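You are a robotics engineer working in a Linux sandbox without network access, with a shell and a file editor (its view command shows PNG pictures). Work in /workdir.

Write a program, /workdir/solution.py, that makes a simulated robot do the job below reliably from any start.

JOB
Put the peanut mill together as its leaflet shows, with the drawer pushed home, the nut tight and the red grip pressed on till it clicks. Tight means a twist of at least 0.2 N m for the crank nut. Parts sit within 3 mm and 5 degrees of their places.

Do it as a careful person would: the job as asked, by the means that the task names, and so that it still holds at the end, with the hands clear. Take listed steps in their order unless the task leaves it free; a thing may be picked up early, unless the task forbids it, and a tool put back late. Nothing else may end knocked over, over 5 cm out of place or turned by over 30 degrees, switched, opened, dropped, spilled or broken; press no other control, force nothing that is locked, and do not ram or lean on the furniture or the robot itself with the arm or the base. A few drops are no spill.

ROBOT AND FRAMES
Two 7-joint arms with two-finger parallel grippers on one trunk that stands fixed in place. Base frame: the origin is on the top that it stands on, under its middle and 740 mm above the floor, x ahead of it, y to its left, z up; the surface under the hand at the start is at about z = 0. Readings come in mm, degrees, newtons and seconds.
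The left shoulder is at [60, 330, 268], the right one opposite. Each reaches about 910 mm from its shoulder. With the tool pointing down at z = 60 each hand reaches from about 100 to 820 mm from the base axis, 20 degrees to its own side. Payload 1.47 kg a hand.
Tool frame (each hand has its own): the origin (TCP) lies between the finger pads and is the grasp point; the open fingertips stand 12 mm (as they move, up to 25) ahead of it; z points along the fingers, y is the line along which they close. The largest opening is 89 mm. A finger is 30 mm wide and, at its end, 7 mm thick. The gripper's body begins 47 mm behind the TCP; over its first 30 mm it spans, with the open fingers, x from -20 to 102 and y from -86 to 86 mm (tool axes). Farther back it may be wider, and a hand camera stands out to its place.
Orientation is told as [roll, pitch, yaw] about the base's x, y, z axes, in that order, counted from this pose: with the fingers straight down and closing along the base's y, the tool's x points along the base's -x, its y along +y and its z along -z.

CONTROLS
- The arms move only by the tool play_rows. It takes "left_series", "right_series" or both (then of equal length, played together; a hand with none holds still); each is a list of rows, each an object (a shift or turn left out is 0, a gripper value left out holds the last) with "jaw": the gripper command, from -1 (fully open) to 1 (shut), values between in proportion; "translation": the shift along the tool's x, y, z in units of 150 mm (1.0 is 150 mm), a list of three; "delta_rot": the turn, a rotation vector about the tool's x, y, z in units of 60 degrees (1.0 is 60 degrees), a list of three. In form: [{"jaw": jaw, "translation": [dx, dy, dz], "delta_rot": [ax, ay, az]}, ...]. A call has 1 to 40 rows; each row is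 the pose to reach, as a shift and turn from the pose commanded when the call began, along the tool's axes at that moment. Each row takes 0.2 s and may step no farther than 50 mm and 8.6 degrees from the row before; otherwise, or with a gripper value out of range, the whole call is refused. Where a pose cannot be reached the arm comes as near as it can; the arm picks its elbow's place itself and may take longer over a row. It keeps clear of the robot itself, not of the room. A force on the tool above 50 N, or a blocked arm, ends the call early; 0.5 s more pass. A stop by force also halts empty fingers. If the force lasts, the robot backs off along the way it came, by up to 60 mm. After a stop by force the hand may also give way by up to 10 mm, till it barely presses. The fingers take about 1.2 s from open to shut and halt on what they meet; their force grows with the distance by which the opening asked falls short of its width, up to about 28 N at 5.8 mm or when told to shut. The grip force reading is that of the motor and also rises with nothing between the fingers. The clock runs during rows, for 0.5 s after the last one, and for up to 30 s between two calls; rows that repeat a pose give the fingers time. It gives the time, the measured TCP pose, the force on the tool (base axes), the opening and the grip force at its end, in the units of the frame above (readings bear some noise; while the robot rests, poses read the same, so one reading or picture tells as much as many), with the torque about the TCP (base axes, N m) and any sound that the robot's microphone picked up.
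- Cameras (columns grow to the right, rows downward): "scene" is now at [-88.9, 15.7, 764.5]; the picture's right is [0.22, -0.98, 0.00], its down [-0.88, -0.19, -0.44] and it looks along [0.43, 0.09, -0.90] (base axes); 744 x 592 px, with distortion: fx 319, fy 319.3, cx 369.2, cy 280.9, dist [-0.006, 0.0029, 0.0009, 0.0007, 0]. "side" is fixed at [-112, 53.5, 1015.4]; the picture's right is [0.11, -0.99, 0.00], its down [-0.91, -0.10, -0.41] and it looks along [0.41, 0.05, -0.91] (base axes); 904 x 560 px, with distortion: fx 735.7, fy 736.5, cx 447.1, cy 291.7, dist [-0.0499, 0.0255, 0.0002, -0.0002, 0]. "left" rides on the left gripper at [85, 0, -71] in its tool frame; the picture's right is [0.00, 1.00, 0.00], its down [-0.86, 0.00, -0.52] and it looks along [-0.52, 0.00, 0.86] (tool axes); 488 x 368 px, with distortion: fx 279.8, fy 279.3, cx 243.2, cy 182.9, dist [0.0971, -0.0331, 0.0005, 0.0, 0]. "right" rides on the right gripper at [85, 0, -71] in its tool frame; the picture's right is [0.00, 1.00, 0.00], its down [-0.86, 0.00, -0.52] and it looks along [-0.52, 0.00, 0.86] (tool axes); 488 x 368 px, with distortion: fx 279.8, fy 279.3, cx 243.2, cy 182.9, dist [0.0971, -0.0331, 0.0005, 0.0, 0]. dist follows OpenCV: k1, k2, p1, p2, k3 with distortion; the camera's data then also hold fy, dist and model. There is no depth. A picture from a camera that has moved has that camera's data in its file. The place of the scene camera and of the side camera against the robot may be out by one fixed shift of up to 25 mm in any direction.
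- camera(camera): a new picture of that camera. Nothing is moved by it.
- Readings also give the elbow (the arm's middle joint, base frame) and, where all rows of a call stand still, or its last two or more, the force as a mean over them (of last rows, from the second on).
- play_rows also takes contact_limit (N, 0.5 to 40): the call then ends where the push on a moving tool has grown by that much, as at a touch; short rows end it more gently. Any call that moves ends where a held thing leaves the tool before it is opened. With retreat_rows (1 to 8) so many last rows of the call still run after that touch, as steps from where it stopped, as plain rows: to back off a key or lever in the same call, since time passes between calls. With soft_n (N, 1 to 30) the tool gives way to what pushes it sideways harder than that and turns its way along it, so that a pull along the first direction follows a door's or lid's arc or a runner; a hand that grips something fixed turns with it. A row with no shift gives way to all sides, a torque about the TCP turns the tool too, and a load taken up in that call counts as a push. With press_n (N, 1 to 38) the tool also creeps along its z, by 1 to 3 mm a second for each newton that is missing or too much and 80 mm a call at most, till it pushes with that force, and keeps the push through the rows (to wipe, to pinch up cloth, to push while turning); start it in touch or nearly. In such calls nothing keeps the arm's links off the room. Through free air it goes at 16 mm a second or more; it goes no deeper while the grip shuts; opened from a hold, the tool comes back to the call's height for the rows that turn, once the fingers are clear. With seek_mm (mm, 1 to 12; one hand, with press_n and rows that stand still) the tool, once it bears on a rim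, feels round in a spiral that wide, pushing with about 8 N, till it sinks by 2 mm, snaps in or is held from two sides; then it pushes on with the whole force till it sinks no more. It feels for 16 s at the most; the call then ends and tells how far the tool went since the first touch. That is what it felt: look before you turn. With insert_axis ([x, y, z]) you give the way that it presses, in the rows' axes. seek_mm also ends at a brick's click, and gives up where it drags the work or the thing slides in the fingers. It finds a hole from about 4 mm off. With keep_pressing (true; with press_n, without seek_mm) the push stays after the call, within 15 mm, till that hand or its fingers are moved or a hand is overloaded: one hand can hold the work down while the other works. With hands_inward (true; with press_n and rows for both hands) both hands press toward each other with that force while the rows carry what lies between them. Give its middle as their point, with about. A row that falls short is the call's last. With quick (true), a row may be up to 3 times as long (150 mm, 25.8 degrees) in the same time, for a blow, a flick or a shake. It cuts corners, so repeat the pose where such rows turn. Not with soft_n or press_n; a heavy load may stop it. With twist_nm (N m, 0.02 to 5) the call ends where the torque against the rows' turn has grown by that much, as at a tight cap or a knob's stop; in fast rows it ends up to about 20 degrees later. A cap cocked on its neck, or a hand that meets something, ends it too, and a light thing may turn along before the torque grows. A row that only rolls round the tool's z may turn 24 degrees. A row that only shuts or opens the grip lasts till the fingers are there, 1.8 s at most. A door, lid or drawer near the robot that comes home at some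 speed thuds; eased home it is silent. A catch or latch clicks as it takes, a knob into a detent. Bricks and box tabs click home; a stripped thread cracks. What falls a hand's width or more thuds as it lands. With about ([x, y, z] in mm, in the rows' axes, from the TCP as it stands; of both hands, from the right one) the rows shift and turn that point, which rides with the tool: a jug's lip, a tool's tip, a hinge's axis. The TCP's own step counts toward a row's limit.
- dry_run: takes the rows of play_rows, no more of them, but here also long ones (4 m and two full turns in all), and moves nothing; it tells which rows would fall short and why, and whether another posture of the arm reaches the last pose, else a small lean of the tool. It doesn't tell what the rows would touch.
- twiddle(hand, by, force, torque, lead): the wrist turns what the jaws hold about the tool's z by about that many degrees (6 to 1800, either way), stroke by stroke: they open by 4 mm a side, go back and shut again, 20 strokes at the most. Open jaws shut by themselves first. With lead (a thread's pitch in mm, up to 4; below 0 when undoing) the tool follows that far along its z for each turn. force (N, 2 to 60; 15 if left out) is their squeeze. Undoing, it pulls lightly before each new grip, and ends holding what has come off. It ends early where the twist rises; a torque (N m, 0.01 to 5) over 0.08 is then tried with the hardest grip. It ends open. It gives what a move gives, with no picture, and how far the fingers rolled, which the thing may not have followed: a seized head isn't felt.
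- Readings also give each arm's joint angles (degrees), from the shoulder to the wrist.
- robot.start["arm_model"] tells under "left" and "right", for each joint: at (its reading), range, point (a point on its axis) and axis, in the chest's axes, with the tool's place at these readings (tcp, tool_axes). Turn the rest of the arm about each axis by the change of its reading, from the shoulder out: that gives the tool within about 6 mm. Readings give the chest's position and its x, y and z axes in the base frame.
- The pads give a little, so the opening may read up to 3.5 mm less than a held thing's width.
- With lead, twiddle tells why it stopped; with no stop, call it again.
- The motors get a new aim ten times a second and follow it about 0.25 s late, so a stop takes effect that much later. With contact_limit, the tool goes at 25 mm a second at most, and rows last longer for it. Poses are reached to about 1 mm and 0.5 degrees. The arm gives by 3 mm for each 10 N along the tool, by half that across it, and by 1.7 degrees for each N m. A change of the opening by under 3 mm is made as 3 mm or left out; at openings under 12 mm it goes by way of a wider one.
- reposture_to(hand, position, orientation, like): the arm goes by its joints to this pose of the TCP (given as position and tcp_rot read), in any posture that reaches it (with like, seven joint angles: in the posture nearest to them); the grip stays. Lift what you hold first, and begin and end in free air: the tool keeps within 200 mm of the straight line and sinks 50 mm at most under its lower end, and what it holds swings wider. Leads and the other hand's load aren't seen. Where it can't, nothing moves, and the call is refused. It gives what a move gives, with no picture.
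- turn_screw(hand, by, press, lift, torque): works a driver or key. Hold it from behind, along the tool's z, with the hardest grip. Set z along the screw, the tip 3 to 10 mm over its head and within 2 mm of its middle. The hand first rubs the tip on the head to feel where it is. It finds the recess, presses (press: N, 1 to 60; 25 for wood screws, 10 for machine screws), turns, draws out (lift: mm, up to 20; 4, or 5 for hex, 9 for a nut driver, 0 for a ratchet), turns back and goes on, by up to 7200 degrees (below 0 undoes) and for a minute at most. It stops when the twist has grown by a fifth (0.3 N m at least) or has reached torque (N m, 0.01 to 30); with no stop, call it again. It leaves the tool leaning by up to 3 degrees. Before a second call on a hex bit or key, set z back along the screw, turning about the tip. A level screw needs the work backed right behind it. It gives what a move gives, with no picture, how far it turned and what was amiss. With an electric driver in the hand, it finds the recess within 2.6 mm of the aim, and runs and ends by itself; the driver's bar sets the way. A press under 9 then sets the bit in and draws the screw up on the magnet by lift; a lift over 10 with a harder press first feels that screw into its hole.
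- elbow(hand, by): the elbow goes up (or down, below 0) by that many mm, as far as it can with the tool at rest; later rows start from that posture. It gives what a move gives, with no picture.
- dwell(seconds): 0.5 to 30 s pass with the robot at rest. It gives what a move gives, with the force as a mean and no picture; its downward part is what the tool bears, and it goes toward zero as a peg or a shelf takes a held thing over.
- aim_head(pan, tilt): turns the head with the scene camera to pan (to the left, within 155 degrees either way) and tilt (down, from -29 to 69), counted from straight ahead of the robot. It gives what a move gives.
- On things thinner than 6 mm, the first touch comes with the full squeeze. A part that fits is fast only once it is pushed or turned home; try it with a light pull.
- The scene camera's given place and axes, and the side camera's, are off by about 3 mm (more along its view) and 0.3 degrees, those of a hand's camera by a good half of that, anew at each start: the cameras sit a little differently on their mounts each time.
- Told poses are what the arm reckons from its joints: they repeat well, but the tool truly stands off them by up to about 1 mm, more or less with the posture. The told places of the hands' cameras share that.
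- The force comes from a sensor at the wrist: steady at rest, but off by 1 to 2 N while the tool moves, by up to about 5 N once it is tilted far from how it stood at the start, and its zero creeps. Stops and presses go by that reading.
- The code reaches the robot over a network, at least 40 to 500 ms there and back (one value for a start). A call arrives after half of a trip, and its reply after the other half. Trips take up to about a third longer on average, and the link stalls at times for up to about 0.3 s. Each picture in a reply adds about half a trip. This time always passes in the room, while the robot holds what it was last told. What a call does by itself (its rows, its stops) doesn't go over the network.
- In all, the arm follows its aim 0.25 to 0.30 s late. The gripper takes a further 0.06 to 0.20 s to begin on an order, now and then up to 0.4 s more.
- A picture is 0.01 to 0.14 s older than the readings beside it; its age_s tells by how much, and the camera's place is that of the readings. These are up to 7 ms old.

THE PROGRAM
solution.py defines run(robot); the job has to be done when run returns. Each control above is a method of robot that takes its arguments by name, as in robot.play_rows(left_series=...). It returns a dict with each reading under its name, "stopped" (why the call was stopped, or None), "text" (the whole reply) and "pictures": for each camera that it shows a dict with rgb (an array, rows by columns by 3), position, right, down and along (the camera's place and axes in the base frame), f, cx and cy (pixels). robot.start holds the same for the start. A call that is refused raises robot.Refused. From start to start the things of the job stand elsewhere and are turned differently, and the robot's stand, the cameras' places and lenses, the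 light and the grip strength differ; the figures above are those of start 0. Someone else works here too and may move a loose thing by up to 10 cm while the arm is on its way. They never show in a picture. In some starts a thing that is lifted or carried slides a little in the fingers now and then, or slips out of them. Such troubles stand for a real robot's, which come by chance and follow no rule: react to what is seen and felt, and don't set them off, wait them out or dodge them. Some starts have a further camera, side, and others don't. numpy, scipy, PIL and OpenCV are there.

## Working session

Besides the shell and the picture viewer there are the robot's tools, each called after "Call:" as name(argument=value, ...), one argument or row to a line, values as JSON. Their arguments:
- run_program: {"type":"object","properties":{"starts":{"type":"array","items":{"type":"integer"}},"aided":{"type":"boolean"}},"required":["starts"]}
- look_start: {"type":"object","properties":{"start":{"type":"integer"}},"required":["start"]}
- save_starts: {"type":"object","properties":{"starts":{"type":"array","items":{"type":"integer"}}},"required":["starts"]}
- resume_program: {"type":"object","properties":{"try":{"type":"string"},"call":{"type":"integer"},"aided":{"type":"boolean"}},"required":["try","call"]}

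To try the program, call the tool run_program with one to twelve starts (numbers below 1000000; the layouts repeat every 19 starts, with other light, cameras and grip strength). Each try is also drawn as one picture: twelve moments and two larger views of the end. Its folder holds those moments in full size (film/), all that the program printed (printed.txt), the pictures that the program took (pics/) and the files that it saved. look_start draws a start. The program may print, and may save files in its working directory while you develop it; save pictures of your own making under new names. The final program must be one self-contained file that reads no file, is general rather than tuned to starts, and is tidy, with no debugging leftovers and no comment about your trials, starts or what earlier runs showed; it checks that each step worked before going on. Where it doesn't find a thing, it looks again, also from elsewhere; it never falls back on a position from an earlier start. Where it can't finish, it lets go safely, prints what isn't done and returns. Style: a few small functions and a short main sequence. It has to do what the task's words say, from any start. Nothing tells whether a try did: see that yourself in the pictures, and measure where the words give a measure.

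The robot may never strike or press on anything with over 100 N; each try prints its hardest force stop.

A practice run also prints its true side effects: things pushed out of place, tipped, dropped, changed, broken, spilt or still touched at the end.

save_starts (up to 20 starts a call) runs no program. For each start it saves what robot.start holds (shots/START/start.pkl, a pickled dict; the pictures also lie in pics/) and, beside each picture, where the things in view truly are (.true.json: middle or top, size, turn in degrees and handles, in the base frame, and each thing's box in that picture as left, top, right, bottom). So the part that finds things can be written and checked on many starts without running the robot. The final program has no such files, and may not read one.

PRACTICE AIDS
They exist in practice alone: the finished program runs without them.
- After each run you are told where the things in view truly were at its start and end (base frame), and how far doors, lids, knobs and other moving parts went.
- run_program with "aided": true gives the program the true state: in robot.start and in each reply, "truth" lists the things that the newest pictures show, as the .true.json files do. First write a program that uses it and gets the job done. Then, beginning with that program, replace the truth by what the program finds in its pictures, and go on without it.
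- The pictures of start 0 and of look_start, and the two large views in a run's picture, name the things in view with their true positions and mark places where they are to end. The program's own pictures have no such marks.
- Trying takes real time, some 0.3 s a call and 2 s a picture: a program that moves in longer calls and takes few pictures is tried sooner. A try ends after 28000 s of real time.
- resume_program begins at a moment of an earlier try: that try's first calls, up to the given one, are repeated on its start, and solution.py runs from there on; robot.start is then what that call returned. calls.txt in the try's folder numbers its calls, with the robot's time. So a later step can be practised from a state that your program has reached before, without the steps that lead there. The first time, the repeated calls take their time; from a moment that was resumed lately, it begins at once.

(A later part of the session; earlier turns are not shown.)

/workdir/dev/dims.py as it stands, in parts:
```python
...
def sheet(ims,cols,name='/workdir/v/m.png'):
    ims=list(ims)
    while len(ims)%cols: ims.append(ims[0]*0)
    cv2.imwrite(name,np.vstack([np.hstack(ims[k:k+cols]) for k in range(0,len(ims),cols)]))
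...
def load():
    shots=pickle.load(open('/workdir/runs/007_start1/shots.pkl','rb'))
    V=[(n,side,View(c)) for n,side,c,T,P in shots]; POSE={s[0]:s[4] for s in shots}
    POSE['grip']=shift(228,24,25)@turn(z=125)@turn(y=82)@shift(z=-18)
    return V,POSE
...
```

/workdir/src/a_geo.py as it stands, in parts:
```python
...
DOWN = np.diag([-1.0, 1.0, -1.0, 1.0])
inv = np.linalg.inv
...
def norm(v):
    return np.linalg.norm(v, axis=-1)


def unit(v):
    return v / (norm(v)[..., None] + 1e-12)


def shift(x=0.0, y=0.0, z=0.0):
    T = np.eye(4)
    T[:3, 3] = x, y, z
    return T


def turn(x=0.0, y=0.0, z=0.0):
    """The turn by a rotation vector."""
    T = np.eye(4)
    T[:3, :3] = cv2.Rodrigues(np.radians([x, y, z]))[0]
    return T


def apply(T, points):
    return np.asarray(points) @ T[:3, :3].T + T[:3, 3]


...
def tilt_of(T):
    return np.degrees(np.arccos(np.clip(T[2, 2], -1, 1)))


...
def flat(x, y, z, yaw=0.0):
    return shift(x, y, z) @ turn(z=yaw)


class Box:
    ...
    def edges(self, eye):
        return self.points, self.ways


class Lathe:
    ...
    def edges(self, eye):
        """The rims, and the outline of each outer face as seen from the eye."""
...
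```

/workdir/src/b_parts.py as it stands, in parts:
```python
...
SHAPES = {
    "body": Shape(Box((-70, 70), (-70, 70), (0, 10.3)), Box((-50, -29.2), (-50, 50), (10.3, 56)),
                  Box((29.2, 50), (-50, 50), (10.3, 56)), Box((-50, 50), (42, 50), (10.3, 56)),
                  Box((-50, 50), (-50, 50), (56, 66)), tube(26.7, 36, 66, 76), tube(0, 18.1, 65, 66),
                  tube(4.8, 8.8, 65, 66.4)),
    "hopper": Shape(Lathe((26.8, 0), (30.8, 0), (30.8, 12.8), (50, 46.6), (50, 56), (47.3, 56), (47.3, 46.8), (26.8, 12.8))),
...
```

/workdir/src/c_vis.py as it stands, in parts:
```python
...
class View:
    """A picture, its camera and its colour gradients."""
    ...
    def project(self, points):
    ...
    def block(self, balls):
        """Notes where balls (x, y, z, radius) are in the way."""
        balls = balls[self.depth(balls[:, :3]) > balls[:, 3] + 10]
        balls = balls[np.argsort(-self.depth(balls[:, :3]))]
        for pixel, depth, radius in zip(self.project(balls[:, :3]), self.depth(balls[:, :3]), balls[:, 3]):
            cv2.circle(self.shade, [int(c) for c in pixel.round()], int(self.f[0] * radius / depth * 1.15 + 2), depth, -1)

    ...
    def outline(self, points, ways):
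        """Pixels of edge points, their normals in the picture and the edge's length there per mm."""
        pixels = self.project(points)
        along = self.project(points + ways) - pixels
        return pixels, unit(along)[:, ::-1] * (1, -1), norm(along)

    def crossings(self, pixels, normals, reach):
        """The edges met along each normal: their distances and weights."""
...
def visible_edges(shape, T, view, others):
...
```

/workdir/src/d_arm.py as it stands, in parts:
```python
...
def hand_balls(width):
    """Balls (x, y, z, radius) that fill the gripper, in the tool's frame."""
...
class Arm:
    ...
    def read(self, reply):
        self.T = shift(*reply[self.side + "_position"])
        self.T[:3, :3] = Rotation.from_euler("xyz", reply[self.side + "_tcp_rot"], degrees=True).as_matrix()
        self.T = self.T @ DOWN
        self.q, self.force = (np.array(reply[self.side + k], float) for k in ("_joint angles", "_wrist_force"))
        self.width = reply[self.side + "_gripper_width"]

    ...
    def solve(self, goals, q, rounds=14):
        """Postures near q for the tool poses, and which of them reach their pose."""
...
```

View /workdir/v/m.png

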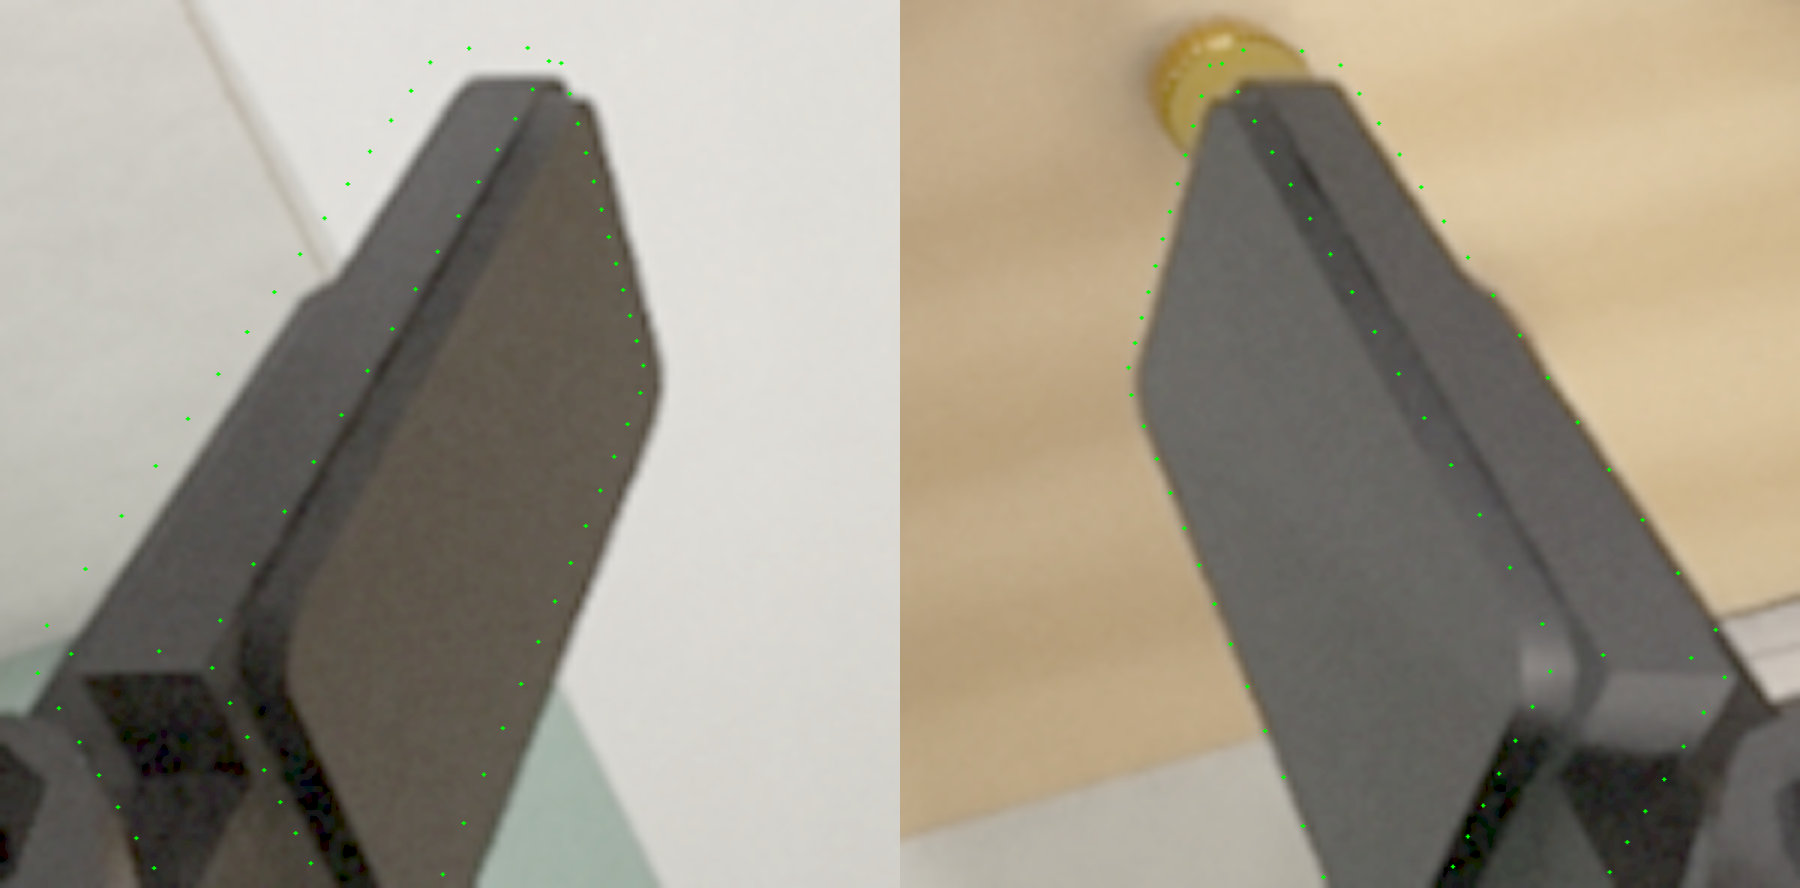

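```bash
cd /workdir/dev && cat > f3.py <<'E'
from dims import *
def tool(s,side):
    T=shift(*s[side+'_position']); T[:3,:3]=Rotation.from_euler('xyz',s[side+'_tcp_rot'],degrees=True).as_matrix(); return T@DOWN
V=[];names=[]
for i in range(19):
    s=pickle.load(open(f'/workdir/shots/{i}/start.pkl','rb'))
    for side in('left','right'):
        v=View(s['pictures'][side]); v.told=inv(tool(s,side))@v.told; V.append([v]); names.append((i,side,s[side+'_gripper_width']))
for i in (0,2,3,4,5,8,12,13,14,15,16,17):
    st,shots=pickle.load(open(f'/workdir/runs/008_start{i}/shots.pkl','rb'))
    for side,pic,T,_ in shots:
        v=View(pic); v.told=inv(T)@v.told; V[2*i+(side=='right')].append(v)
print(np.mean([v[0].told for v in V],0),np.std([v[0].told[:3,3] for v in V],0), set(n[2] for n in names))
SEG=np.array([[(-11,44.4,11.5),(12,44.4,11.5)],[(-15,44.4,-14),(-15,44.4,8)],[(14.5,46.8,11.5),(14.5,50,11.5)],[(14.5,50.6,2),(14.5,50.6,10)],[(14.5,52,-15),(14.5,52,-4)]],float)
def pts(SEG):
    P,W,I,A=[],[],[],[]
    for k,(a,b) in enumerate(SEG):
        n=max(4,int(norm(b-a))); t=(np.arange(n)+.5)/n
        for s in (1,-1):
            P.append((a+(b-a)*t[:,None])*(1,s,1)); W.append(np.tile(unit(b-a)*(1,s,1),(n,1))); I+= [(k,s)]*n; A+=list(t)
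    return np.vstack(P),np.vstack(W),np.array(I),np.array(A)
free=[(0,0,1),(1,0,0),(0,0,1),(0,1,0),(0,1,0)]
E=np.zeros((len(V),3))
for it,sig in enumerate([8,6,5,4,3,2,1.5,1,1,.8,.8]):
    P,W,I,A=pts(SEG); n=10+3*len(V); H=np.zeros((n,n)); g=np.zeros(n); sc=[];res=[]
    for i,vs in enumerate(V):
        for v in vs:
            v.T=v.told@shift(*E[i]); uv,N,ln=v.outline(P,W)
            t,w=v.crossings(uv,N,int(3*sig)+2); w=w*np.exp(-.5*(t/sig)**2); r=(w*t).sum(1)/(w.sum(1)+1e-9); w=w.sum(1); w=w/(w+.3)
            J=np.zeros((len(P),n)); f=lambda X:((v.project(X)-uv)*N).sum(1)/.1
            for j in range(3): J[:,10+3*i+j]=f(P-.1*v.T[:3,j])
            d=f(P+.1*np.array(free)[I[:,0]]*np.c_[I[:,1]*0+1,I[:,1],I[:,1]*0+1])
            J[np.arange(len(P)),2*I[:,0]]=d*(1-A); J[np.arange(len(P)),2*I[:,0]+1]=d*A
            H+=J.T@(J*w[:,None])/len(vs); g+=J.T@(w*r)/len(vs); sc.append(w.mean()); res.append(np.sqrt((w*r*r).sum()/w.sum()))
    pr=np.r_[np.full(10,1),np.tile([1/4,1/4,1/9],len(V))]; g[10:]-=pr[10:]*E.ravel()
    x=np.linalg.solve(H+np.diag(pr),g); E+=x[10:].reshape(-1,3)
    SEG+=x[:10].reshape(5,2,1)*np.array(free)[:,None]
    print(it,np.mean(sc).round(2),np.min(sc).round(2),np.mean(res).round(2),E.mean(0),E.std(0))
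print(SEG.round(2).tolist())
print(np.c_[E[0::2],E[1::2]])
pickle.dump(E,open('fingE.pkl','wb'))
ims=[]
for vs in V[:8]:
    v=vs[0]; uv=v.project(P); im=cv2.resize(v.rgb[220:,:,::-1],None,fx=2,fy=2,interpolation=cv2.INTER_CUBIC); im=(255*(im/255.)**0.5).astype(np.uint8)
    for p in (uv-(0,220))*2+.5: cv2.circle(im,(int(round(p[0]*8)),int(round(p[1]*8))),7,(0,255,0),-1,cv2.LINE_AA,3)
    ims.append(im)
sheet(ims,2)
E
python f3.py
```

```text
[[  0.    -0.86  -0.52  84.35]
 [  1.     0.    -0.     0.3 ]
 [  0.    -0.52   0.86 -71.  ]
 [  0.     0.     0.     1.  ]] [0.33 0.31 0.98] {88.8, 89.0, 88.7, 88.9}
0 0.78 0.68 3.31 [-0.1   0.3   0.78] [0.65 0.55 1.33]
1 0.77 0.65 1.95 [-0.14 -0.98 -1.42] [0.93 0.75 1.92]
2 0.76 0.61 1.48 [-0.17 -1.22 -1.79] [1.09 0.82 2.18]
3 0.74 0.56 1.24 [-0.17 -1.07 -1.5 ] [1.16 0.86 2.3 ]
4 0.72 0.51 0.96 [-0.17 -0.98 -1.39] [1.19 0.88 2.36]
5 0.72 0.43 0.72 [-0.16 -0.78 -1.2 ] [1.19 0.89 2.4 ]
6 0.71 0.4 0.61 [-0.16 -0.66 -1.06] [1.2  0.89 2.41]
7 0.67 0.26 0.57 [-0.16 -0.56 -0.9 ] [1.2  0.89 2.41]
8 0.67 0.23 0.56 [-0.16 -0.52 -0.84] [1.2  0.89 2.41]
9 0.65 0.18 0.54 [-0.15 -0.46 -0.73] [1.2  0.89 2.41]
10 0.65 0.18 0.53 [-0.15 -0.42 -0.68] [1.2  0.88 2.42]
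[[[-11.0, 44.4, 9.82], [12.0, 44.4, 9.83]], [[-14.24, 44.4, -14.0], [-14.16, 44.4, 8.0]], [[14.5, 46.8, 10.55], [14.5, 50.0, 10.61]], [[14.5, 47.53, 2.0], [14.5, 47.52, 10.0]], [[14.5, 53.6, -15.0], [14.5, 52.7, -4.0]]]
[[-1.28 -1.95  0.03 -0.79  1.54 -4.32]
 [ 0.21 -0.26 -3.04 -0.45  0.63 -0.16]
 [-0.84 -0.79  0.59 -0.92 -1.   -3.8 ]
 [ 2.1  -0.18 -2.02  2.54 -0.53 -1.38]
 [-2.89 -0.72  0.6   0.58 -1.7  -2.92]
 [-0.84  1.11  0.84  0.25 -0.47 -5.53]
 [-0.87 -0.32  0.26  0.77 -2.03  2.17]
 [ 0.52 -0.02  0.19 -1.96 -0.68 -4.28]
 [-0.37  0.97  2.07 -0.59  0.67 -3.26]
 [ 0.67  0.46 -1.32  2.33  0.07 -0.31]
 [-1.66 -1.04  0.17 -1.62 -0.5  -0.36]
 [ 1.91 -0.87  3.95  0.58  0.56  0.42]
 [-1.55 -1.69 -4.13 -0.45 -0.68 -1.48]
 [-1.06 -1.13  2.19  0.17  0.5  -1.86]
 [-0.63 -1.78  6.32  1.3  -1.45 -3.31]
 [-0.7  -1.22 -0.95 -0.49  0.14 -0.14]
 [ 1.51  0.43 -2.22 -0.27  0.39 -1.12]
 [ 0.27 -1.17  2.82 -0.83 -0.2   0.88]
 [-0.8  -0.88 -0.87  0.26 -0.16 -0.5 ]]
```

View /workdir/v/m.png

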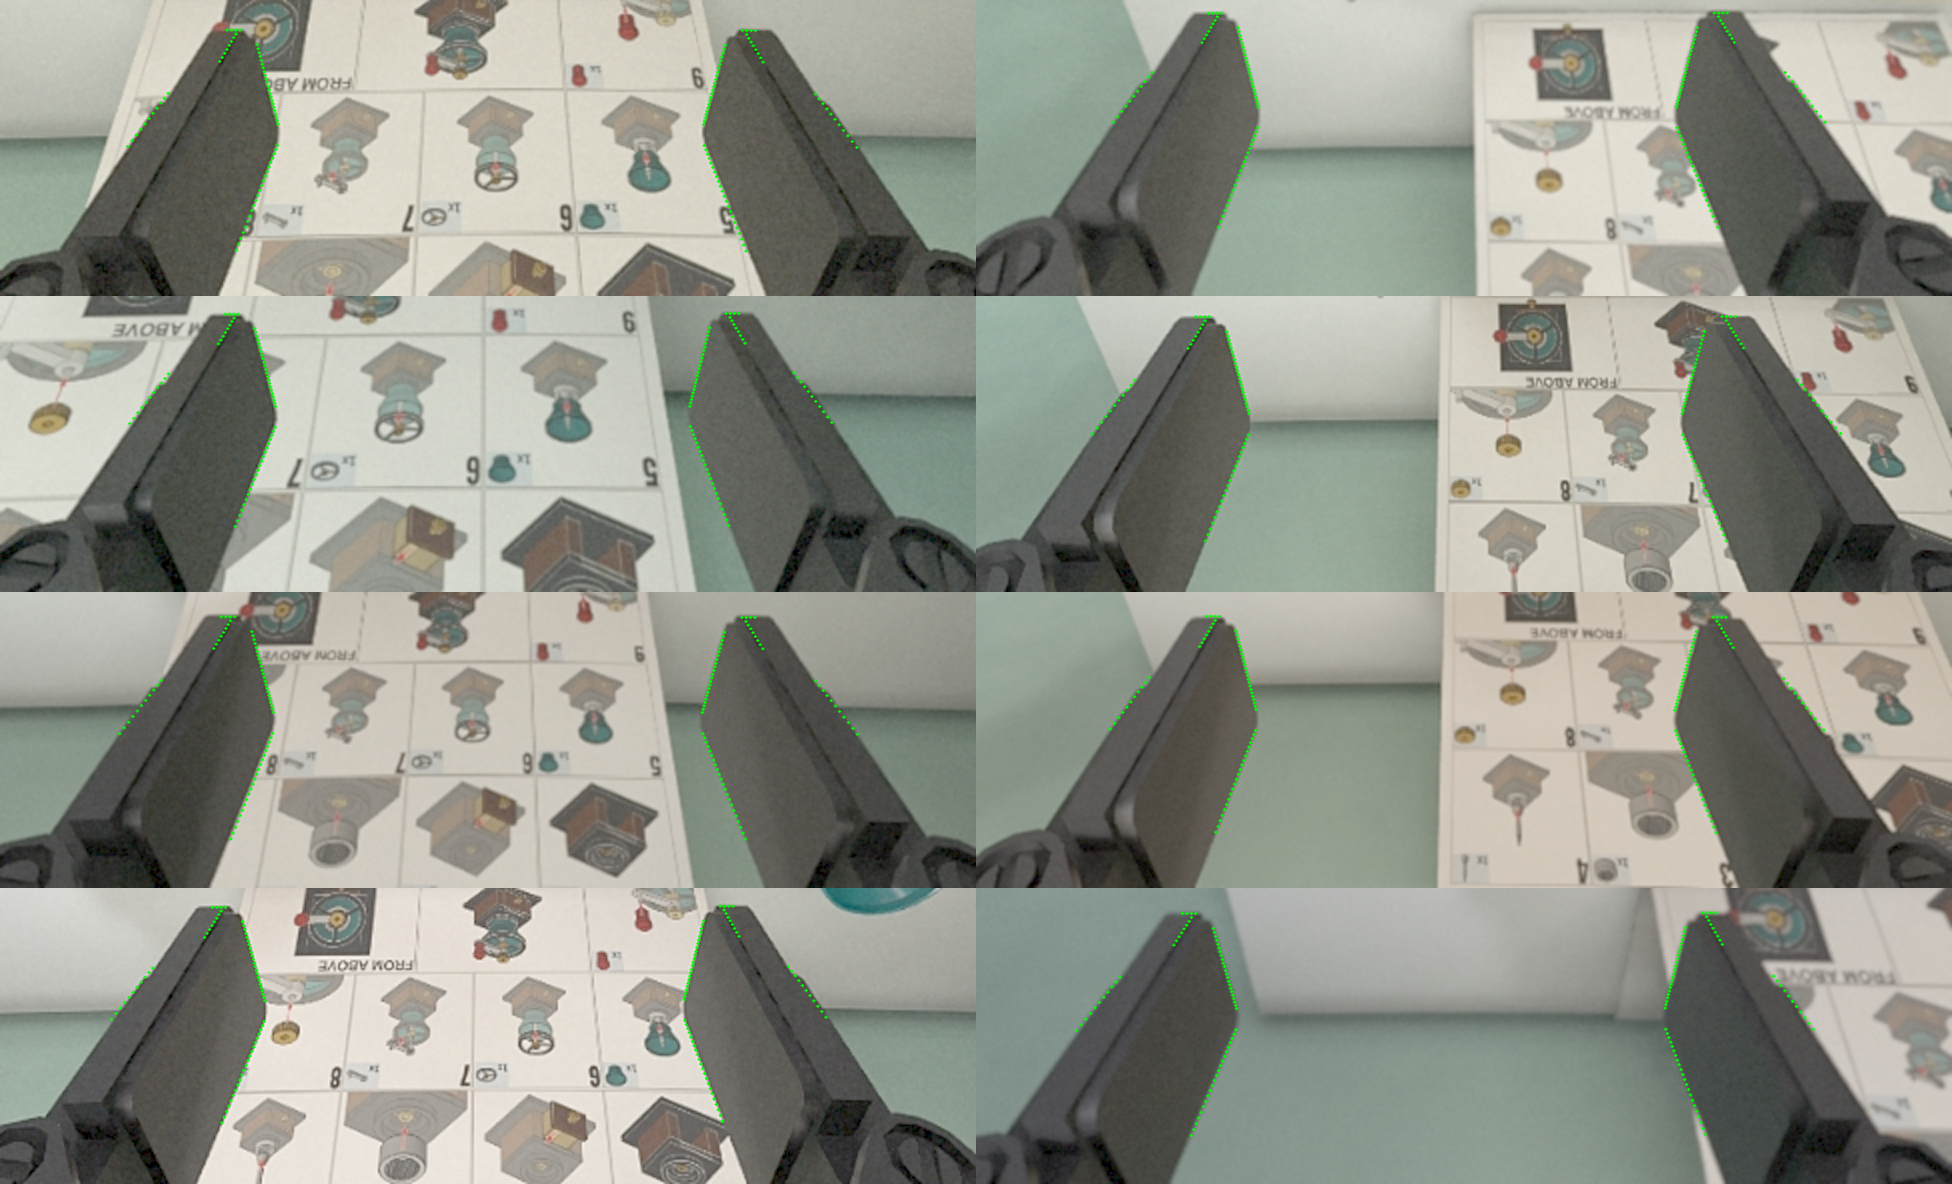

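```bash
cd /workdir/dev && python - <<'E'
s=open('f3.py').read()
import re
s=re.sub(r"SEG=np.array\(.*\n","SEG=np.array([[(-11,44.4,9.8),(11,44.4,9.8)],[(-14.2,44.4,-14),(-14.2,44.4,7)],[(14.5,47.5,10.6),(14.5,49.8,10.6)],[(14.5,50.4,-2),(14.5,50.4,9)],[(14.5,52.3,-20),(14.5,52.3,-8)]],float)\n",s,1)
s=s.replace("E=np.zeros((len(V),3))","E=pickle.load(open('fingE.pkl','rb'))").replace("[8,6,5,4,3,2,1.5,1,1,.8,.8]","[2,1.5,1.5,1,1,.8,.8,.8]").replace("pickle.dump(E,open('fingE.pkl','wb'))","pickle.dump(E,open('fingE2.pkl','wb'))")
s=s.replace("pr=np.r_[np.full(10,1)","pr=np.r_[np.full(10,.1)")
open('f4.py','w').write(s)
E
python f4.py; cat /workdir/shots/2/pics/000_scene.true.json | head -c 2500
```

```text
[[  0.    -0.86  -0.52  84.35]
 [  1.     0.    -0.     0.3 ]
 [  0.    -0.52   0.86 -71.  ]
 [  0.     0.     0.     1.  ]] [0.33 0.31 0.98] {88.8, 89.0, 88.7, 88.9}
0 0.63 0.46 1.11 [-0.14 -0.43 -0.77] [1.22 0.92 2.43]
1 0.64 0.36 0.82 [-0.14 -0.53 -0.9 ] [1.22 0.92 2.45]
2 0.68 0.38 0.83 [-0.14 -0.71 -1.14] [1.23 0.9  2.49]
3 0.68 0.25 0.61 [-0.14 -0.69 -1.08] [1.23 0.89 2.53]
4 0.69 0.24 0.55 [-0.14 -0.73 -1.14] [1.24 0.89 2.54]
5 0.67 0.18 0.52 [-0.14 -0.67 -1.04] [1.24 0.89 2.53]
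6 0.67 0.18 0.52 [-0.14 -0.65 -1.01] [1.24 0.89 2.53]
7 0.67 0.18 0.52 [-0.14 -0.64 -1.  ] [1.24 0.88 2.53]
[[[-11.0, 44.4, 9.62], [11.0, 44.4, 9.64]], [[-13.83, 44.4, -14.0], [-13.77, 44.4, 7.0]], [[14.5, 47.5, 10.82], [14.5, 49.8, 10.85]], [[14.5, 52.79, -2.0], [14.5, 52.78, 9.0]], [[14.5, 53.69, -20.0], [14.5, 53.65, -8.0]]]
[[-1.29 -2.15 -0.31 -0.78  1.29 -4.72]
 [ 0.17 -0.48 -3.38 -0.45  0.41 -0.53]
 [-0.83 -0.98  0.26 -0.91 -1.26 -4.19]
 [ 2.07 -0.36 -2.35  2.58 -0.82 -1.83]
 [-2.89 -0.93  0.24  0.57 -1.94 -3.28]
 [-0.84  0.89  0.48  0.26 -0.69 -5.88]
 [-0.88 -0.57 -0.11  0.78 -2.28  1.8 ]
 [ 0.49 -0.23 -0.16 -1.95 -0.93 -4.67]
 [-0.35  0.79  1.75 -0.6   0.42 -3.65]
 [ 0.65  0.24 -1.66  2.33 -0.18 -0.71]
 [-1.69 -1.3  -0.22 -1.59 -0.8  -0.79]
 [ 2.55 -0.66  5.42  0.6   0.28 -0.  ]
 [-1.58 -1.92 -4.48 -0.43 -0.95 -1.91]
 [-1.07 -1.4   1.76  0.17  0.3  -2.21]
 [-0.64 -2.02  5.95  1.32 -1.72 -3.72]
 [-0.7  -1.41 -1.25 -0.48 -0.11 -0.52]
 [ 1.49  0.24 -2.54 -0.25  0.18 -1.47]
 [ 0.25 -1.33  2.51 -0.84 -0.42  0.52]
 [-0.84 -1.12 -1.25  0.25 -0.39 -0.87]]
{"time_s": 0.0, "things": [{"name": "peanut mill body", "centre": [378.0, -34.0, 50.0], "size": [140.0, 140.0, 76.0], "yaw": 90.0, "tilt": 0, "foot_top_z": [12.0, 88.0], "box": [363, 214, 428, 277]}, {"name": "meal drawer", "centre": [228.0, 149.0, 34.0], "size": [70.0, 116.0, 43.0], "yaw": 125.0, "tilt": 0, "foot_top_z": [12.0, 55.0], "box": [281, 277, 332, 335]}, {"name": "grinding ring", "centre": [192.0, -270.0, 20.0], "size": [52.0, 52.0, 22.0], "yaw": 57.0, "tilt": 25, "foot_top_z": [-5.0, 46.0], "box": [497, 318, 526, 345]}, {"name": "grinding spindle", "centre": [369.0, -139.0, 69.0], "size": [32.0, 32.0, 113.0], "yaw": -137.0, "tilt": 0, "foot_top_z": [12.0, 125.0], "box": [436, 225, 453, 259]}, {"name": "mill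 hopper", "centre": [364.0, 330.0, 40.0], "size": [100.0, 100.0, 56.0], "yaw": 170.0, "tilt": 0, "foot_top_z": [12.0, 68.0], "box": [205, 216, 253, 261]}, {"name": "spindle guide", "centre": [455.0, 155.0, 22.0], "size": [109.0, 109.0, 20.0], "yaw": -90.0, "tilt": 0, "foot_top_z": [12.0, 33.0], "box": [293, 198, 340, 238]}, {"name": "mill crank", "centre": [382.0, -320.0, 24.0], "size": [90.0, 21.0, 24.0], "yaw": -42.0, "tilt": 0, "foot_top_z": [12.0, 36.0], "box": [509, 237, 538, 267]}, {"name": "crank nut", "centre": [392.0, -220.0, 19.0], "size": [28.0, 28.0, 14.0], "yaw": 160.0, "tilt": 0, "foot_top_z": [12.0, 26.0], "box": [472, 240, 486, 252]}, {"name": "crank grip", "centre": [231.0, 14.0, 25.0], "size": [28.0, 28.0, 36.0], "yaw": 133.0, "tilt": 82, "foot_top_z": [9.0, 41.0], "box": [362, 297, 381, 315]}, {"name": "lid finial", "centre": [440.0, 17.0, 647.0], "size": [30.0, 30.0, 29.0], "yaw": -90.0, "tilt": 0, "foot_top_z": [632.0, 661.0]}, {"name": "new year tray board", "centre": [560.0, -153.0, 626.0], "size": [760.0, 340.0, 12.0], "yaw": -90.0, "tilt": 0, "foot_top_z": [620.0, 632.0]}, {"name": "peanut mill board", "centre": [370.0, 0.0, 12.0], "size": [760.0, 340.0, 23.0], "yaw": -90.0, "tilt": 0, "foot_top_z": [0.0, 23.0], "box": [197, 188, 564, 332]}, {"name": "window lid", "centre": [590.0, 112.0, 661.0], "size": [216.0, 216.0, 57.0], "yaw": -90.0, "tilt": 0, "foot_top_z": [632.0, 689.0]}, {"name": "peanut mill leaflet", "centre": [643.0, -14.0, 133.0], "size": [420.0, 193.0, 265.0], "yaw": -90.0, "tilt": 0, "foot_top_z": [0.0, 265.0], "box": [296, 51, 499, 197]}]}<stdin>:3: DeprecationWarning: 'count' is passed as positional argument
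```

View /workdir/v/m.png

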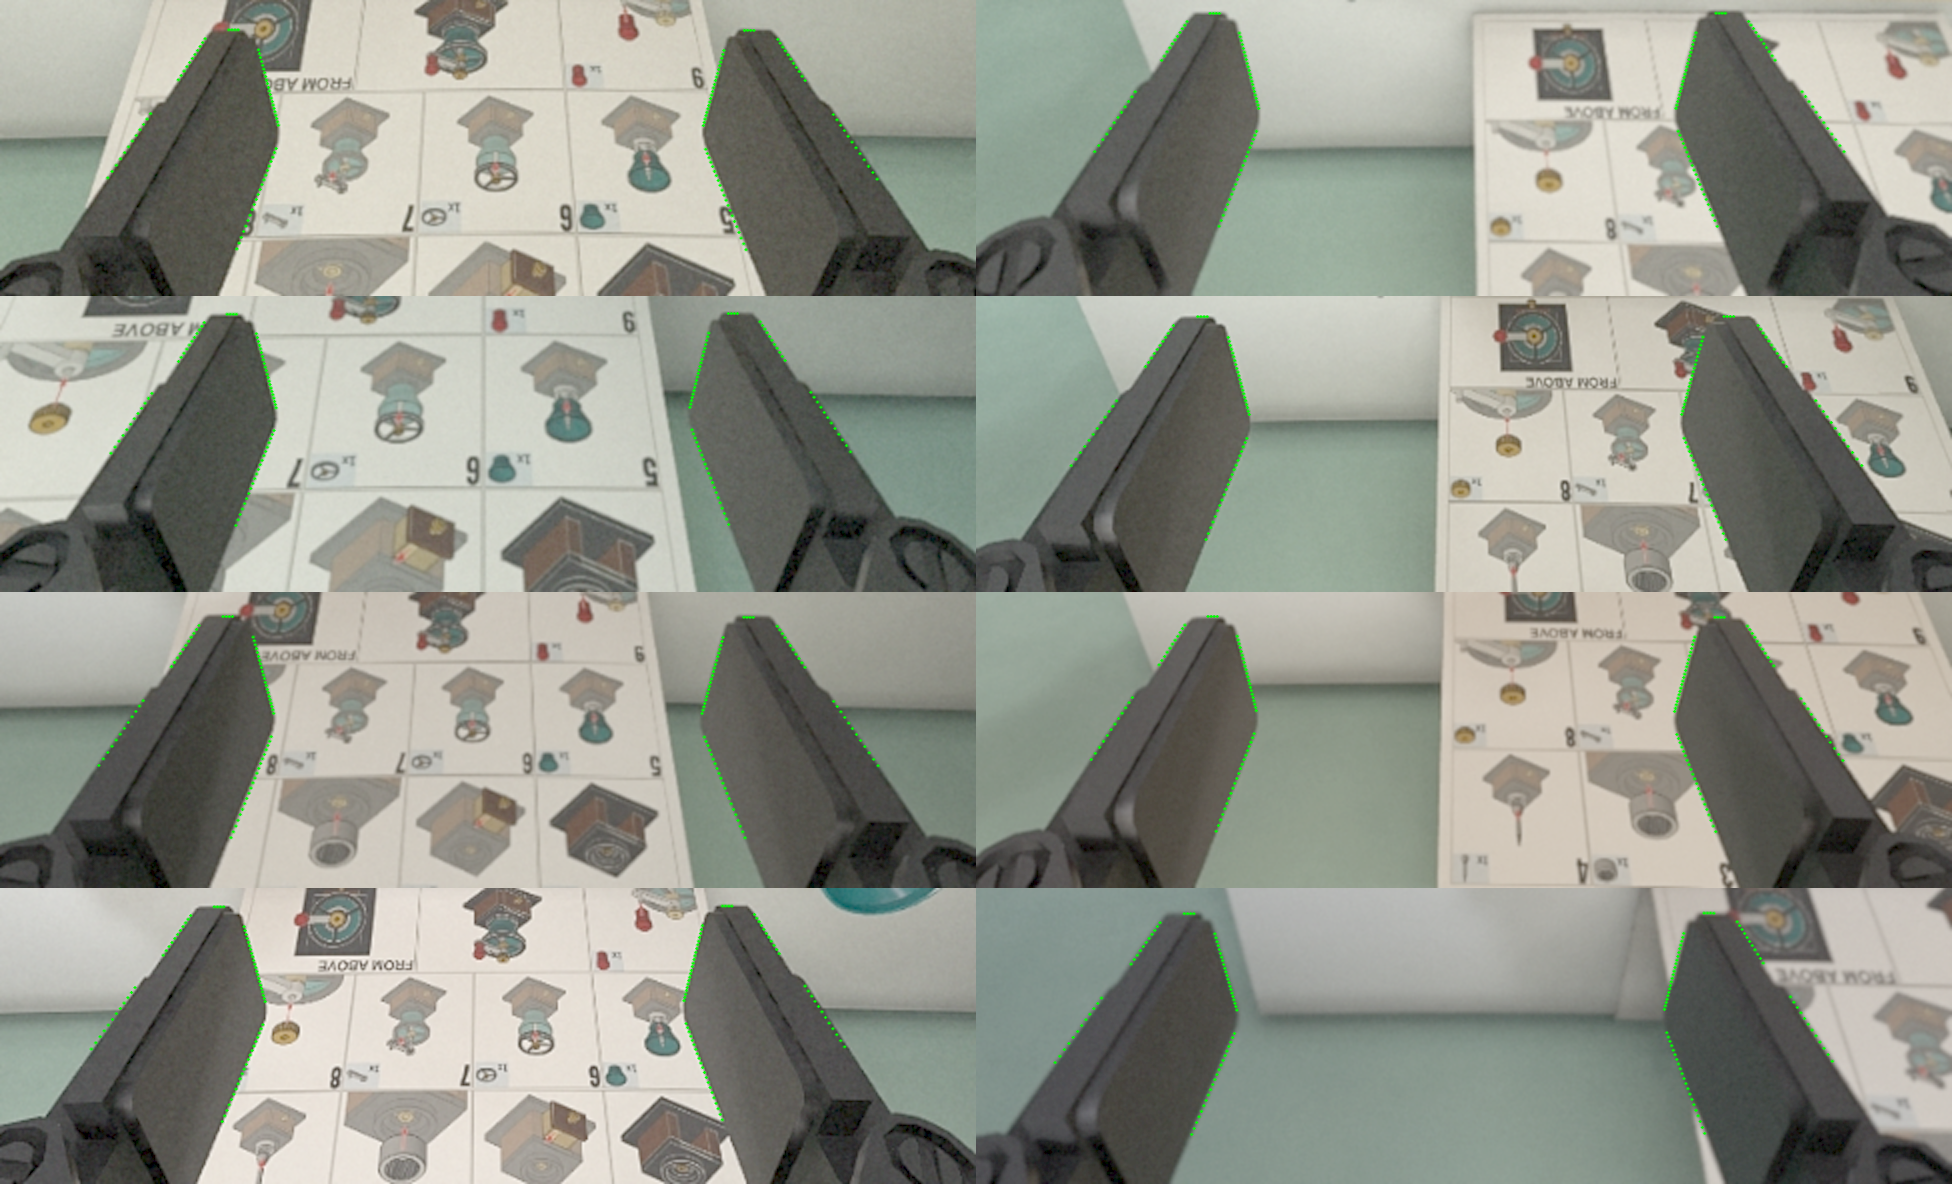

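```bash
cd /workdir/dev && cat > base.py <<'E'
import sys,pickle,glob,time
exec(''.join(open(f).read() for f in sorted(glob.glob('/workdir/src/*.py'))))
exec(open('/workdir/dev/truth.py').read())
np.set_printoptions(precision=2,suppress=True,linewidth=170)
RUNS=(0,2,3,4,5,8,12,13,14,15,16,17)
def overlay(v,sh,T,size=380,color=(0,255,0)):
    P,D=sh.edges(apply(inv(T),v.T[:3,3])); uv=v.project(apply(T,P)); c=(uv.min(0)+uv.max(0))/2
    half=max((uv.max(0)-uv.min(0)).max()/2+6,20); S=size/(2*half)
    M=np.array([[S,0,-(c[0]-half)*S],[0,S,-(c[1]-half)*S]])
    im=cv2.warpAffine(v.rgb[:,:,::-1],M,(size,size),flags=cv2.INTER_CUBIC); im=(255*(im/255.)**0.7).astype(np.uint8)
    for p in uv@M[:,:2].T+M[:,2]: cv2.circle(im,(int(round(p[0]*8)),int(round(p[1]*8))),7,color,-1,cv2.LINE_AA,3)
    return im
def sheet(ims,cols,name='/workdir/v/m.png'):
    ims=list(ims)
    while len(ims)%cols: ims.append(ims[0]*0)
    cv2.imwrite(name,np.vstack([np.hstack(ims[k:k+cols]) for k in range(0,len(ims),cols)]))
E
cat > truth.py <<'E'

TRUE_NAMES = {'peanut mill body':'body','meal drawer':'drawer','grinding ring':'ring','grinding spindle':'spindle','mill hopper':'hopper','spindle guide':'guide','mill crank':'crank','crank nut':'nut','crank grip':'grip','peanut mill board':'board'}
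CENTRE = dict(body=(0,0,38),drawer=(0,0,21.5),ring=(0,0,11),spindle=(0,0,56.5),hopper=(0,0,28),guide=(0,0,10.2),crank=(34.5,0,12),nut=(0,0,7),grip=(0,0,18),board=(0,0,11.6))
def truth_poses(things):
    out={}
    for t in things:
        n=TRUE_NAMES.get(t['name'])
        if n:
            T=flat(*t['centre'],t['yaw']+(90 if n=='board' else 0))@turn(y=t['tilt'])@shift(*-np.array(CENTRE[n]))
            if not t['tilt'] and abs(T[2,3]-12)<1: T[2,3]=12
            if n=='board': T[2,3]=0
            out[n]=T
    return out
E
cat > f5.py <<'E'
from base import *
SEG=np.array([[[-11.0, 44.4, 9.62], [11.0, 44.4, 9.64]], [[-13.83, 44.4, -14.0], [-13.77, 44.4, 7.0]], [[14.5, 47.5, 10.82], [14.5, 49.8, 10.85]], [[14.5, 52.79, -2.0], [14.5, 52.78, 9.0]]])
def pts(SEG):
    P,W=[],[]
    for k,(a,b) in enumerate(SEG):
        n=max(4,int(norm(b-a))); t=(np.arange(n)+.5)/n
        for s in (1,-1): P.append((a+(b-a)*t[:,None])*(1,s,1)); W.append(np.tile(unit(b-a)*(1,s,1),(n,1)))
    return np.vstack(P),np.vstack(W)
def twist(x): return shift(*x[:3])@turn(*x[3:])
def lens(items,prior,x=None):
    x=np.zeros(6) if x is None else x.copy()
    for sig in (4,3,2,1.5,1,.8,.8):
        H=np.diag(1/np.array(prior)**2); g=-H@x; ss=[]
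        for v,P,W,wt in items:
            v.T=v.told@twist(x); uv,N,ln=v.outline(P,W)
            t,w=v.crossings(uv,N,int(3*sig)+2); w=w*np.exp(-.5*(t/sig)**2); r=(w*t).sum(1)/(w.sum(1)+1e-9); w=w.sum(1); w=w/(w+.3)*wt
            J=np.stack([((v.project(apply(v.T@inv(twist(np.eye(6)[j]*.1))@inv(v.T),P))-uv)*N).sum(1)/.1 for j in range(6)],1)
            H+=J.T@(J*w[:,None]); g+=J.T@(w*r); ss.append(((w*r*r).sum(),w.sum()))
        x+=np.linalg.solve(H,g)
    a,b=np.sum(ss,0); return x,np.sqrt(a/b)
FP,FW=pts(SEG); D=[]
for i in RUNS:
    st,shots=pickle.load(open(f'/workdir/runs/008_start{i}/shots.pkl','rb')); TP=truth_poses(st['truth'])
    for sd in ('left','right'):
        fi,pa=[],[]
        for side,pic,T,_ in shots:
            if side!=sd: continue
            v=View(pic); v.block(np.c_[apply(T,hand_balls(88.8)[:,:3]),hand_balls(88.8)[:,3]])
            fi.append((v,apply(T,FP),FW@T[:3,:3].T,1))
            for n in ('body','guide','drawer','hopper','crank','nut','ring'):
                if n in TP and tilt_of(TP[n])<1:
                    P,W=visible_edges(SHAPES[n],TP[n],v,[])
                    if len(P)>5: pa.append((v,apply(TP[n],P),W@TP[n][:3,:3].T,.1))
        a,ra=lens(fi,[2,2,4,.001,.001,.001]); a2,ra2=lens(fi,[2,2,4,.3,.3,.3],a); b,rb=lens(pa,[2,2,4,.3,.3,.3]); c,rc=lens(fi+pa,[2,2,4,.3,.3,.3],a)
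        print(i,sd[0],a[:3],round(ra,2),'|',a2,round(ra2,2),'|',b,round(rb,2),'|',c[3:]); D.append(np.r_[b[:3]-a[:3],b[:3]-a2[:3],b[3:],c[3:]])
print(np.mean(D,0),np.std(D,0))
E
python f5.py
```

```text
0 l [-1.27 -2.28 -0.4 ] 0.51 | [-1.25 -2.16 -0.44  0.07  0.01  0.05] 0.51 | [-1.73 -1.9   0.83  0.07  0.08 -0.06] 0.61 | [ 0.07 -0.   -0.02]
0 r [-0.81  1.29 -4.62] 0.67 | [-0.42  1.34 -4.65  0.03 -0.1   0.23] 0.66 | [-0.54  1.41 -6.01  0.04 -0.12  0.28] 0.59 | [-0.01 -0.15  0.27]
2 l [-0.85 -1.04  0.32] 0.51 | [-0.86 -1.05  0.33 -0.01 -0.01 -0.04] 0.5 | [-0.46 -0.77  0.43 -0.02 -0.09  0.06] 0.63 | [-0.1  -0.07  0.03]
2 r [-0.87 -1.27 -4.32] 0.6 | [-0.9  -1.16 -4.36  0.06  0.01  0.01] 0.6 | [-1.08 -1.32 -1.79 -0.06  0.07  0.06] 0.65 | [0.04 0.01 0.02]
3 l [ 2.16 -0.4  -2.31] 0.44 | [ 1.88 -0.44 -2.3  -0.02  0.13  0.  ] 0.44 | [ 1.6   0.14 -1.33  0.11  0.18  0.07] 0.56 | [0.04 0.16 0.04]
3 r [ 2.61 -0.8  -1.85] 0.71 | [ 2.74 -0.41 -1.93  0.21 -0.11 -0.13] 0.69 | [ 2.96 -1.63 -0.75 -0.32 -0.08 -0.02] 0.69 | [-0.24 -0.05 -0.05]
4 l [-2.92 -0.93  0.23] 0.38 | [-2.91 -0.87  0.21  0.03 -0.02 -0.06] 0.38 | [-2.32 -2.74  1.14 -0.31 -0.25 -0.07] 0.59 | [ 0.05 -0.23 -0.04]
4 r [ 0.62 -1.93 -3.33] 0.73 | [ 0.34 -1.9  -3.35  0.02  0.13  0.  ] 0.73 | [ 0.84 -2.07 -2.35 -0.14 -0.    0.  ] 0.54 | [-0.12  0.06 -0.02]
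5 l [-0.8   0.89  0.53] 0.65 | [-0.73  1.05  0.54  0.05  0.01  0.14] 0.68 | [ 0.75  0.96  1.09  0.09 -0.29  0.43] 0.72 | [ 0.18 -0.19  0.37]
5 r [ 0.2  -0.78 -5.93] 0.57 | [ 0.33 -0.85 -5.9  -0.04 -0.04  0.06] 0.57 | [-0.29 -0.6  -4.82 -0.02  0.03  0.02] 0.64 | [-0.04 -0.05  0.05]
8 l [-0.4   0.86  1.79] 0.47 | [-0.47  0.77  1.82 -0.05  0.   -0.09] 0.46 | [-0.21  1.51  2.14  0.22  0.05  0.01] 0.59 | [ 0.15  0.12 -0.03]
8 r [-0.62  0.43 -3.67] 0.48 | [-0.77  0.6  -3.71  0.09  0.12  0.16] 0.44 | [-0.06 -0.89 -1.09 -0.29  0.01  0.09] 0.63 | [0.06 0.2  0.14]
12 l [-1.56 -2.05 -4.59] 0.5 | [-1.23 -1.73 -4.72  0.15 -0.08  0.19] 0.5 | [-1.36 -1.06 -4.1   0.26 -0.04  0.01] 0.65 | [ 0.15 -0.02  0.05]
12 r [-0.49 -1.04 -1.84] 0.48 | [-0.69 -0.86 -1.9   0.1   0.07 -0.05] 0.47 | [-1.62  0.15 -1.43  0.16  0.28 -0.01] 0.65 | [-0.05  0.16 -0.04]
13 l [-1.   -1.34  1.88] 0.71 | [-1.16 -1.18  1.82  0.08  0.04 -0.08] 0.7 | [-0.93 -1.59  2.6  -0.01 -0.09 -0.08] 0.55 | [ 0.07 -0.1  -0.07]
13 r [ 0.21  0.22 -2.16] 0.47 | [ 0.1   0.09 -2.15 -0.06  0.08  0.09] 0.45 | [-0.01  0.32 -0.95  0.08  0.11  0.04] 0.56 | [0.13 0.11 0.03]
14 l [-0.62 -2.05  6.02] 0.64 | [-0.64 -2.04  6.02  0.    0.   -0.02] 0.64 | [-1.44 -2.    6.65  0.05  0.12 -0.32] 0.69 | [ 0.11  0.02 -0.26]
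14 r [ 1.26 -1.79 -3.76] 0.62 | [ 1.2  -1.62 -3.84  0.09  0.08  0.17] 0.58 | [ 1.16 -1.7  -3.51 -0.01  0.15  0.08] 0.58 | [-0.03  0.19  0.1 ]
15 l [-0.63 -1.44 -1.34] 0.43 | [-0.83 -1.49 -1.32 -0.02  0.04 -0.14] 0.41 | [-0.85 -1.1  -0.44  0.08  0.   -0.08] 0.51 | [ 0.03 -0.02 -0.08]
15 r [-0.58 -0.06 -0.5 ] 0.53 | [-0.57  0.09 -0.56  0.08 -0.01 -0.02] 0.53 | [ 1.37 -0.35  0.91 -0.11 -0.36  0.09] 0.67 | [-0.04 -0.06 -0.  ]
16 l [ 1.52  0.21 -2.54] 0.4 | [ 1.3  -0.16 -2.42 -0.2   0.07 -0.09] 0.39 | [ 1.36  1.4  -0.08  0.   -0.   -0.09] 0.64 | [-0.18 -0.04 -0.09]
16 r [-0.35  0.23 -1.46] 0.6 | [-0.48  0.11 -1.41 -0.07  0.08  0.07] 0.6 | [-0.6   0.38 -0.46  0.    0.01 -0.14] 0.59 | [-0.03  0.01 -0.06]
17 l [ 0.35 -1.22  2.52] 0.64 | [ 0.24 -1.35  2.56 -0.07  0.05 -0.01] 0.64 | [ 0.49 -0.58  3.21  0.09  0.03  0.13] 0.56 | [0.01 0.08 0.08]
17 r [-0.79 -0.35  0.54] 0.63 | [-0.62 -0.38  0.56 -0.02 -0.05  0.09] 0.63 | [-0.04 -0.16  3.15 -0.13 -0.13 -0.02] 0.72 | [-0.2  -0.01  0.05]
[ 0.11  0.1   0.99  0.14  0.06  1.01 -0.01 -0.01  0.02  0.    0.01  0.02] [0.66 0.68 0.88 0.63 0.75 0.87 0.15 0.15 0.14 0.11 0.11 0.12]
```

```bash
cd /workdir && python - <<'E'
import json,glob
for i in range(19):
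    t=json.load(open(f'shots/{i}/pics/000_scene.true.json'))['things']
    try: t+=json.load(open(f'shots/{i}/pics/000_side.true.json'))['things']
    except: pass
    N={'peanut mill body':'B','meal drawer':'D','grinding ring':'R','grinding spindle':'S','mill hopper':'H','spindle guide':'G','mill crank':'C','crank nut':'N','crank grip':'P'}
    d={N[x['name']]:x for x in t if x['name'] in N}
    print(i,' '.join('%s(%d,%d%s%s)'%(k,*d[k]['centre'][:2],',%d'%d[k]['yaw'] if k in 'BDC' or d[k]['tilt'] else '','/%d'%d[k]['tilt'] if d[k]['tilt'] else '') for k in 'BDRSHGCNP' if k in d))
E
```

```text
0 B(361,30,-95) D(214,185,-35) R(195,42) S(348,-94,63/97) H(403,380) G(363,199) C(481,-209,-44) N(386,-248) P(120,-254,63/83)
1 B(332,32,-93) D(245,262,98) R(214,-300) S(462,-186) H(401,317) G(436,181) C(440,-277,-23) N(328,-118) P(228,24,-55/82)
2 B(378,-34,90) D(228,149,125) R(192,-270,57/25) S(369,-139) H(364,330) G(455,155) C(382,-320,-42) N(392,-220) P(231,14,133/82)
3 B(319,-148,149) D(265,166,-175) R(305,-290) S(462,-130) H(501,337) G(455,155) C(493,-45,79) N(518,-318) P(173,-337)
4 B(377,-41,113) D(138,6,174/18) R(176,-289) S(472,-309) H(413,348) G(365,131) C(279,-341,-17) N(310,-186) P(162,-129,-109/83)
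5 B(351,83,168) D(245,325,14) R(280,-231) S(487,87) H(348,487) G(443,325) C(348,-174,100) N(488,35) P(202,62,158/82)
6 B(358,-39,45) D(316,232,-81) R(195,-137) S(493,-148) H(528,289) G(448,157) C(356,-251,152) N(496,-45) P(267,-312,139/82)
7 B(359,16,-63) D(261,290,47) R(207,-139) S(515,-211) H(474,372) G(460,187) C(451,-287,-49) N(485,18) P(142,-181,-28/83)
8 B(412,-31,-11) D(307,238,146) R(176,81,90/16) S(511,-119,136/97) H(485,317) G(451,160) C(429,-291,79) N(318,-336) P(117,-218,-43/83)
9 B(360,0,-90) D(283,163,144) R(259,-125) S(367,-344) H(459,330) G(455,155) C(430,-329,67) N(351,-116) P(164,-352,73/83)
10 B(310,0,-90) D(194,141,78) R(190,-6) S(280,-339) H(430,316) G(405,155) C(449,-123,97) N(360,-234) P(181,-66,178/82)
11 B(375,-30,167) D(258,183,-75) R(225,-35) S(508,23) H(322,319) G(455,155) C(326,-157,-165) N(485,-347) P(286,-361,73/82)
12 B(337,-41,114) D(292,193,64) R(183,-171,124/18) S(479,-92) H(337,339) G(466,179) C(355,-320,-170) N(320,-216) P(164,-19,155/80)
13 B(319,-336,-38) D(299,29,104) R(207,-170) S(392,-186) H(467,293) G(455,155) C(492,-277,33) N(516,-159) P(224,-63,19/82)
14 B(395,-13,44) D(201,-60,168) R(260,-221) S(488,-283) H(467,303) G(432,155) C(392,-151,17) N(334,-249) P(226,-307,-80/82)
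15 B(437,-92,8) D(207,115,-122) R(307,-285) S(415,-310) H(347,257) G(496,278) C(442,-388,3) N(313,-69) P(175,-195)
16 B(301,70,-90) D(146,-64,10) R(136,-177,-103/26) S(342,-44) H(348,371) G(224,358) C(321,-127,-114) N(381,-164) P(195,41,175/83)
17 B(373,19,115) D(239,208,-166) R(131,-180,107/17) S(375,-298) H(295,371) G(405,205) C(312,-134,-58) N(282,-292) P(239,-144,-96/82)
18 B(407,-41,-172) D(204,152,-157) R(213,-326) S(409,-261) H(460,310) G(455,155) C(385,-181,169) N(385,-348) P(174,-104,110/83)
```

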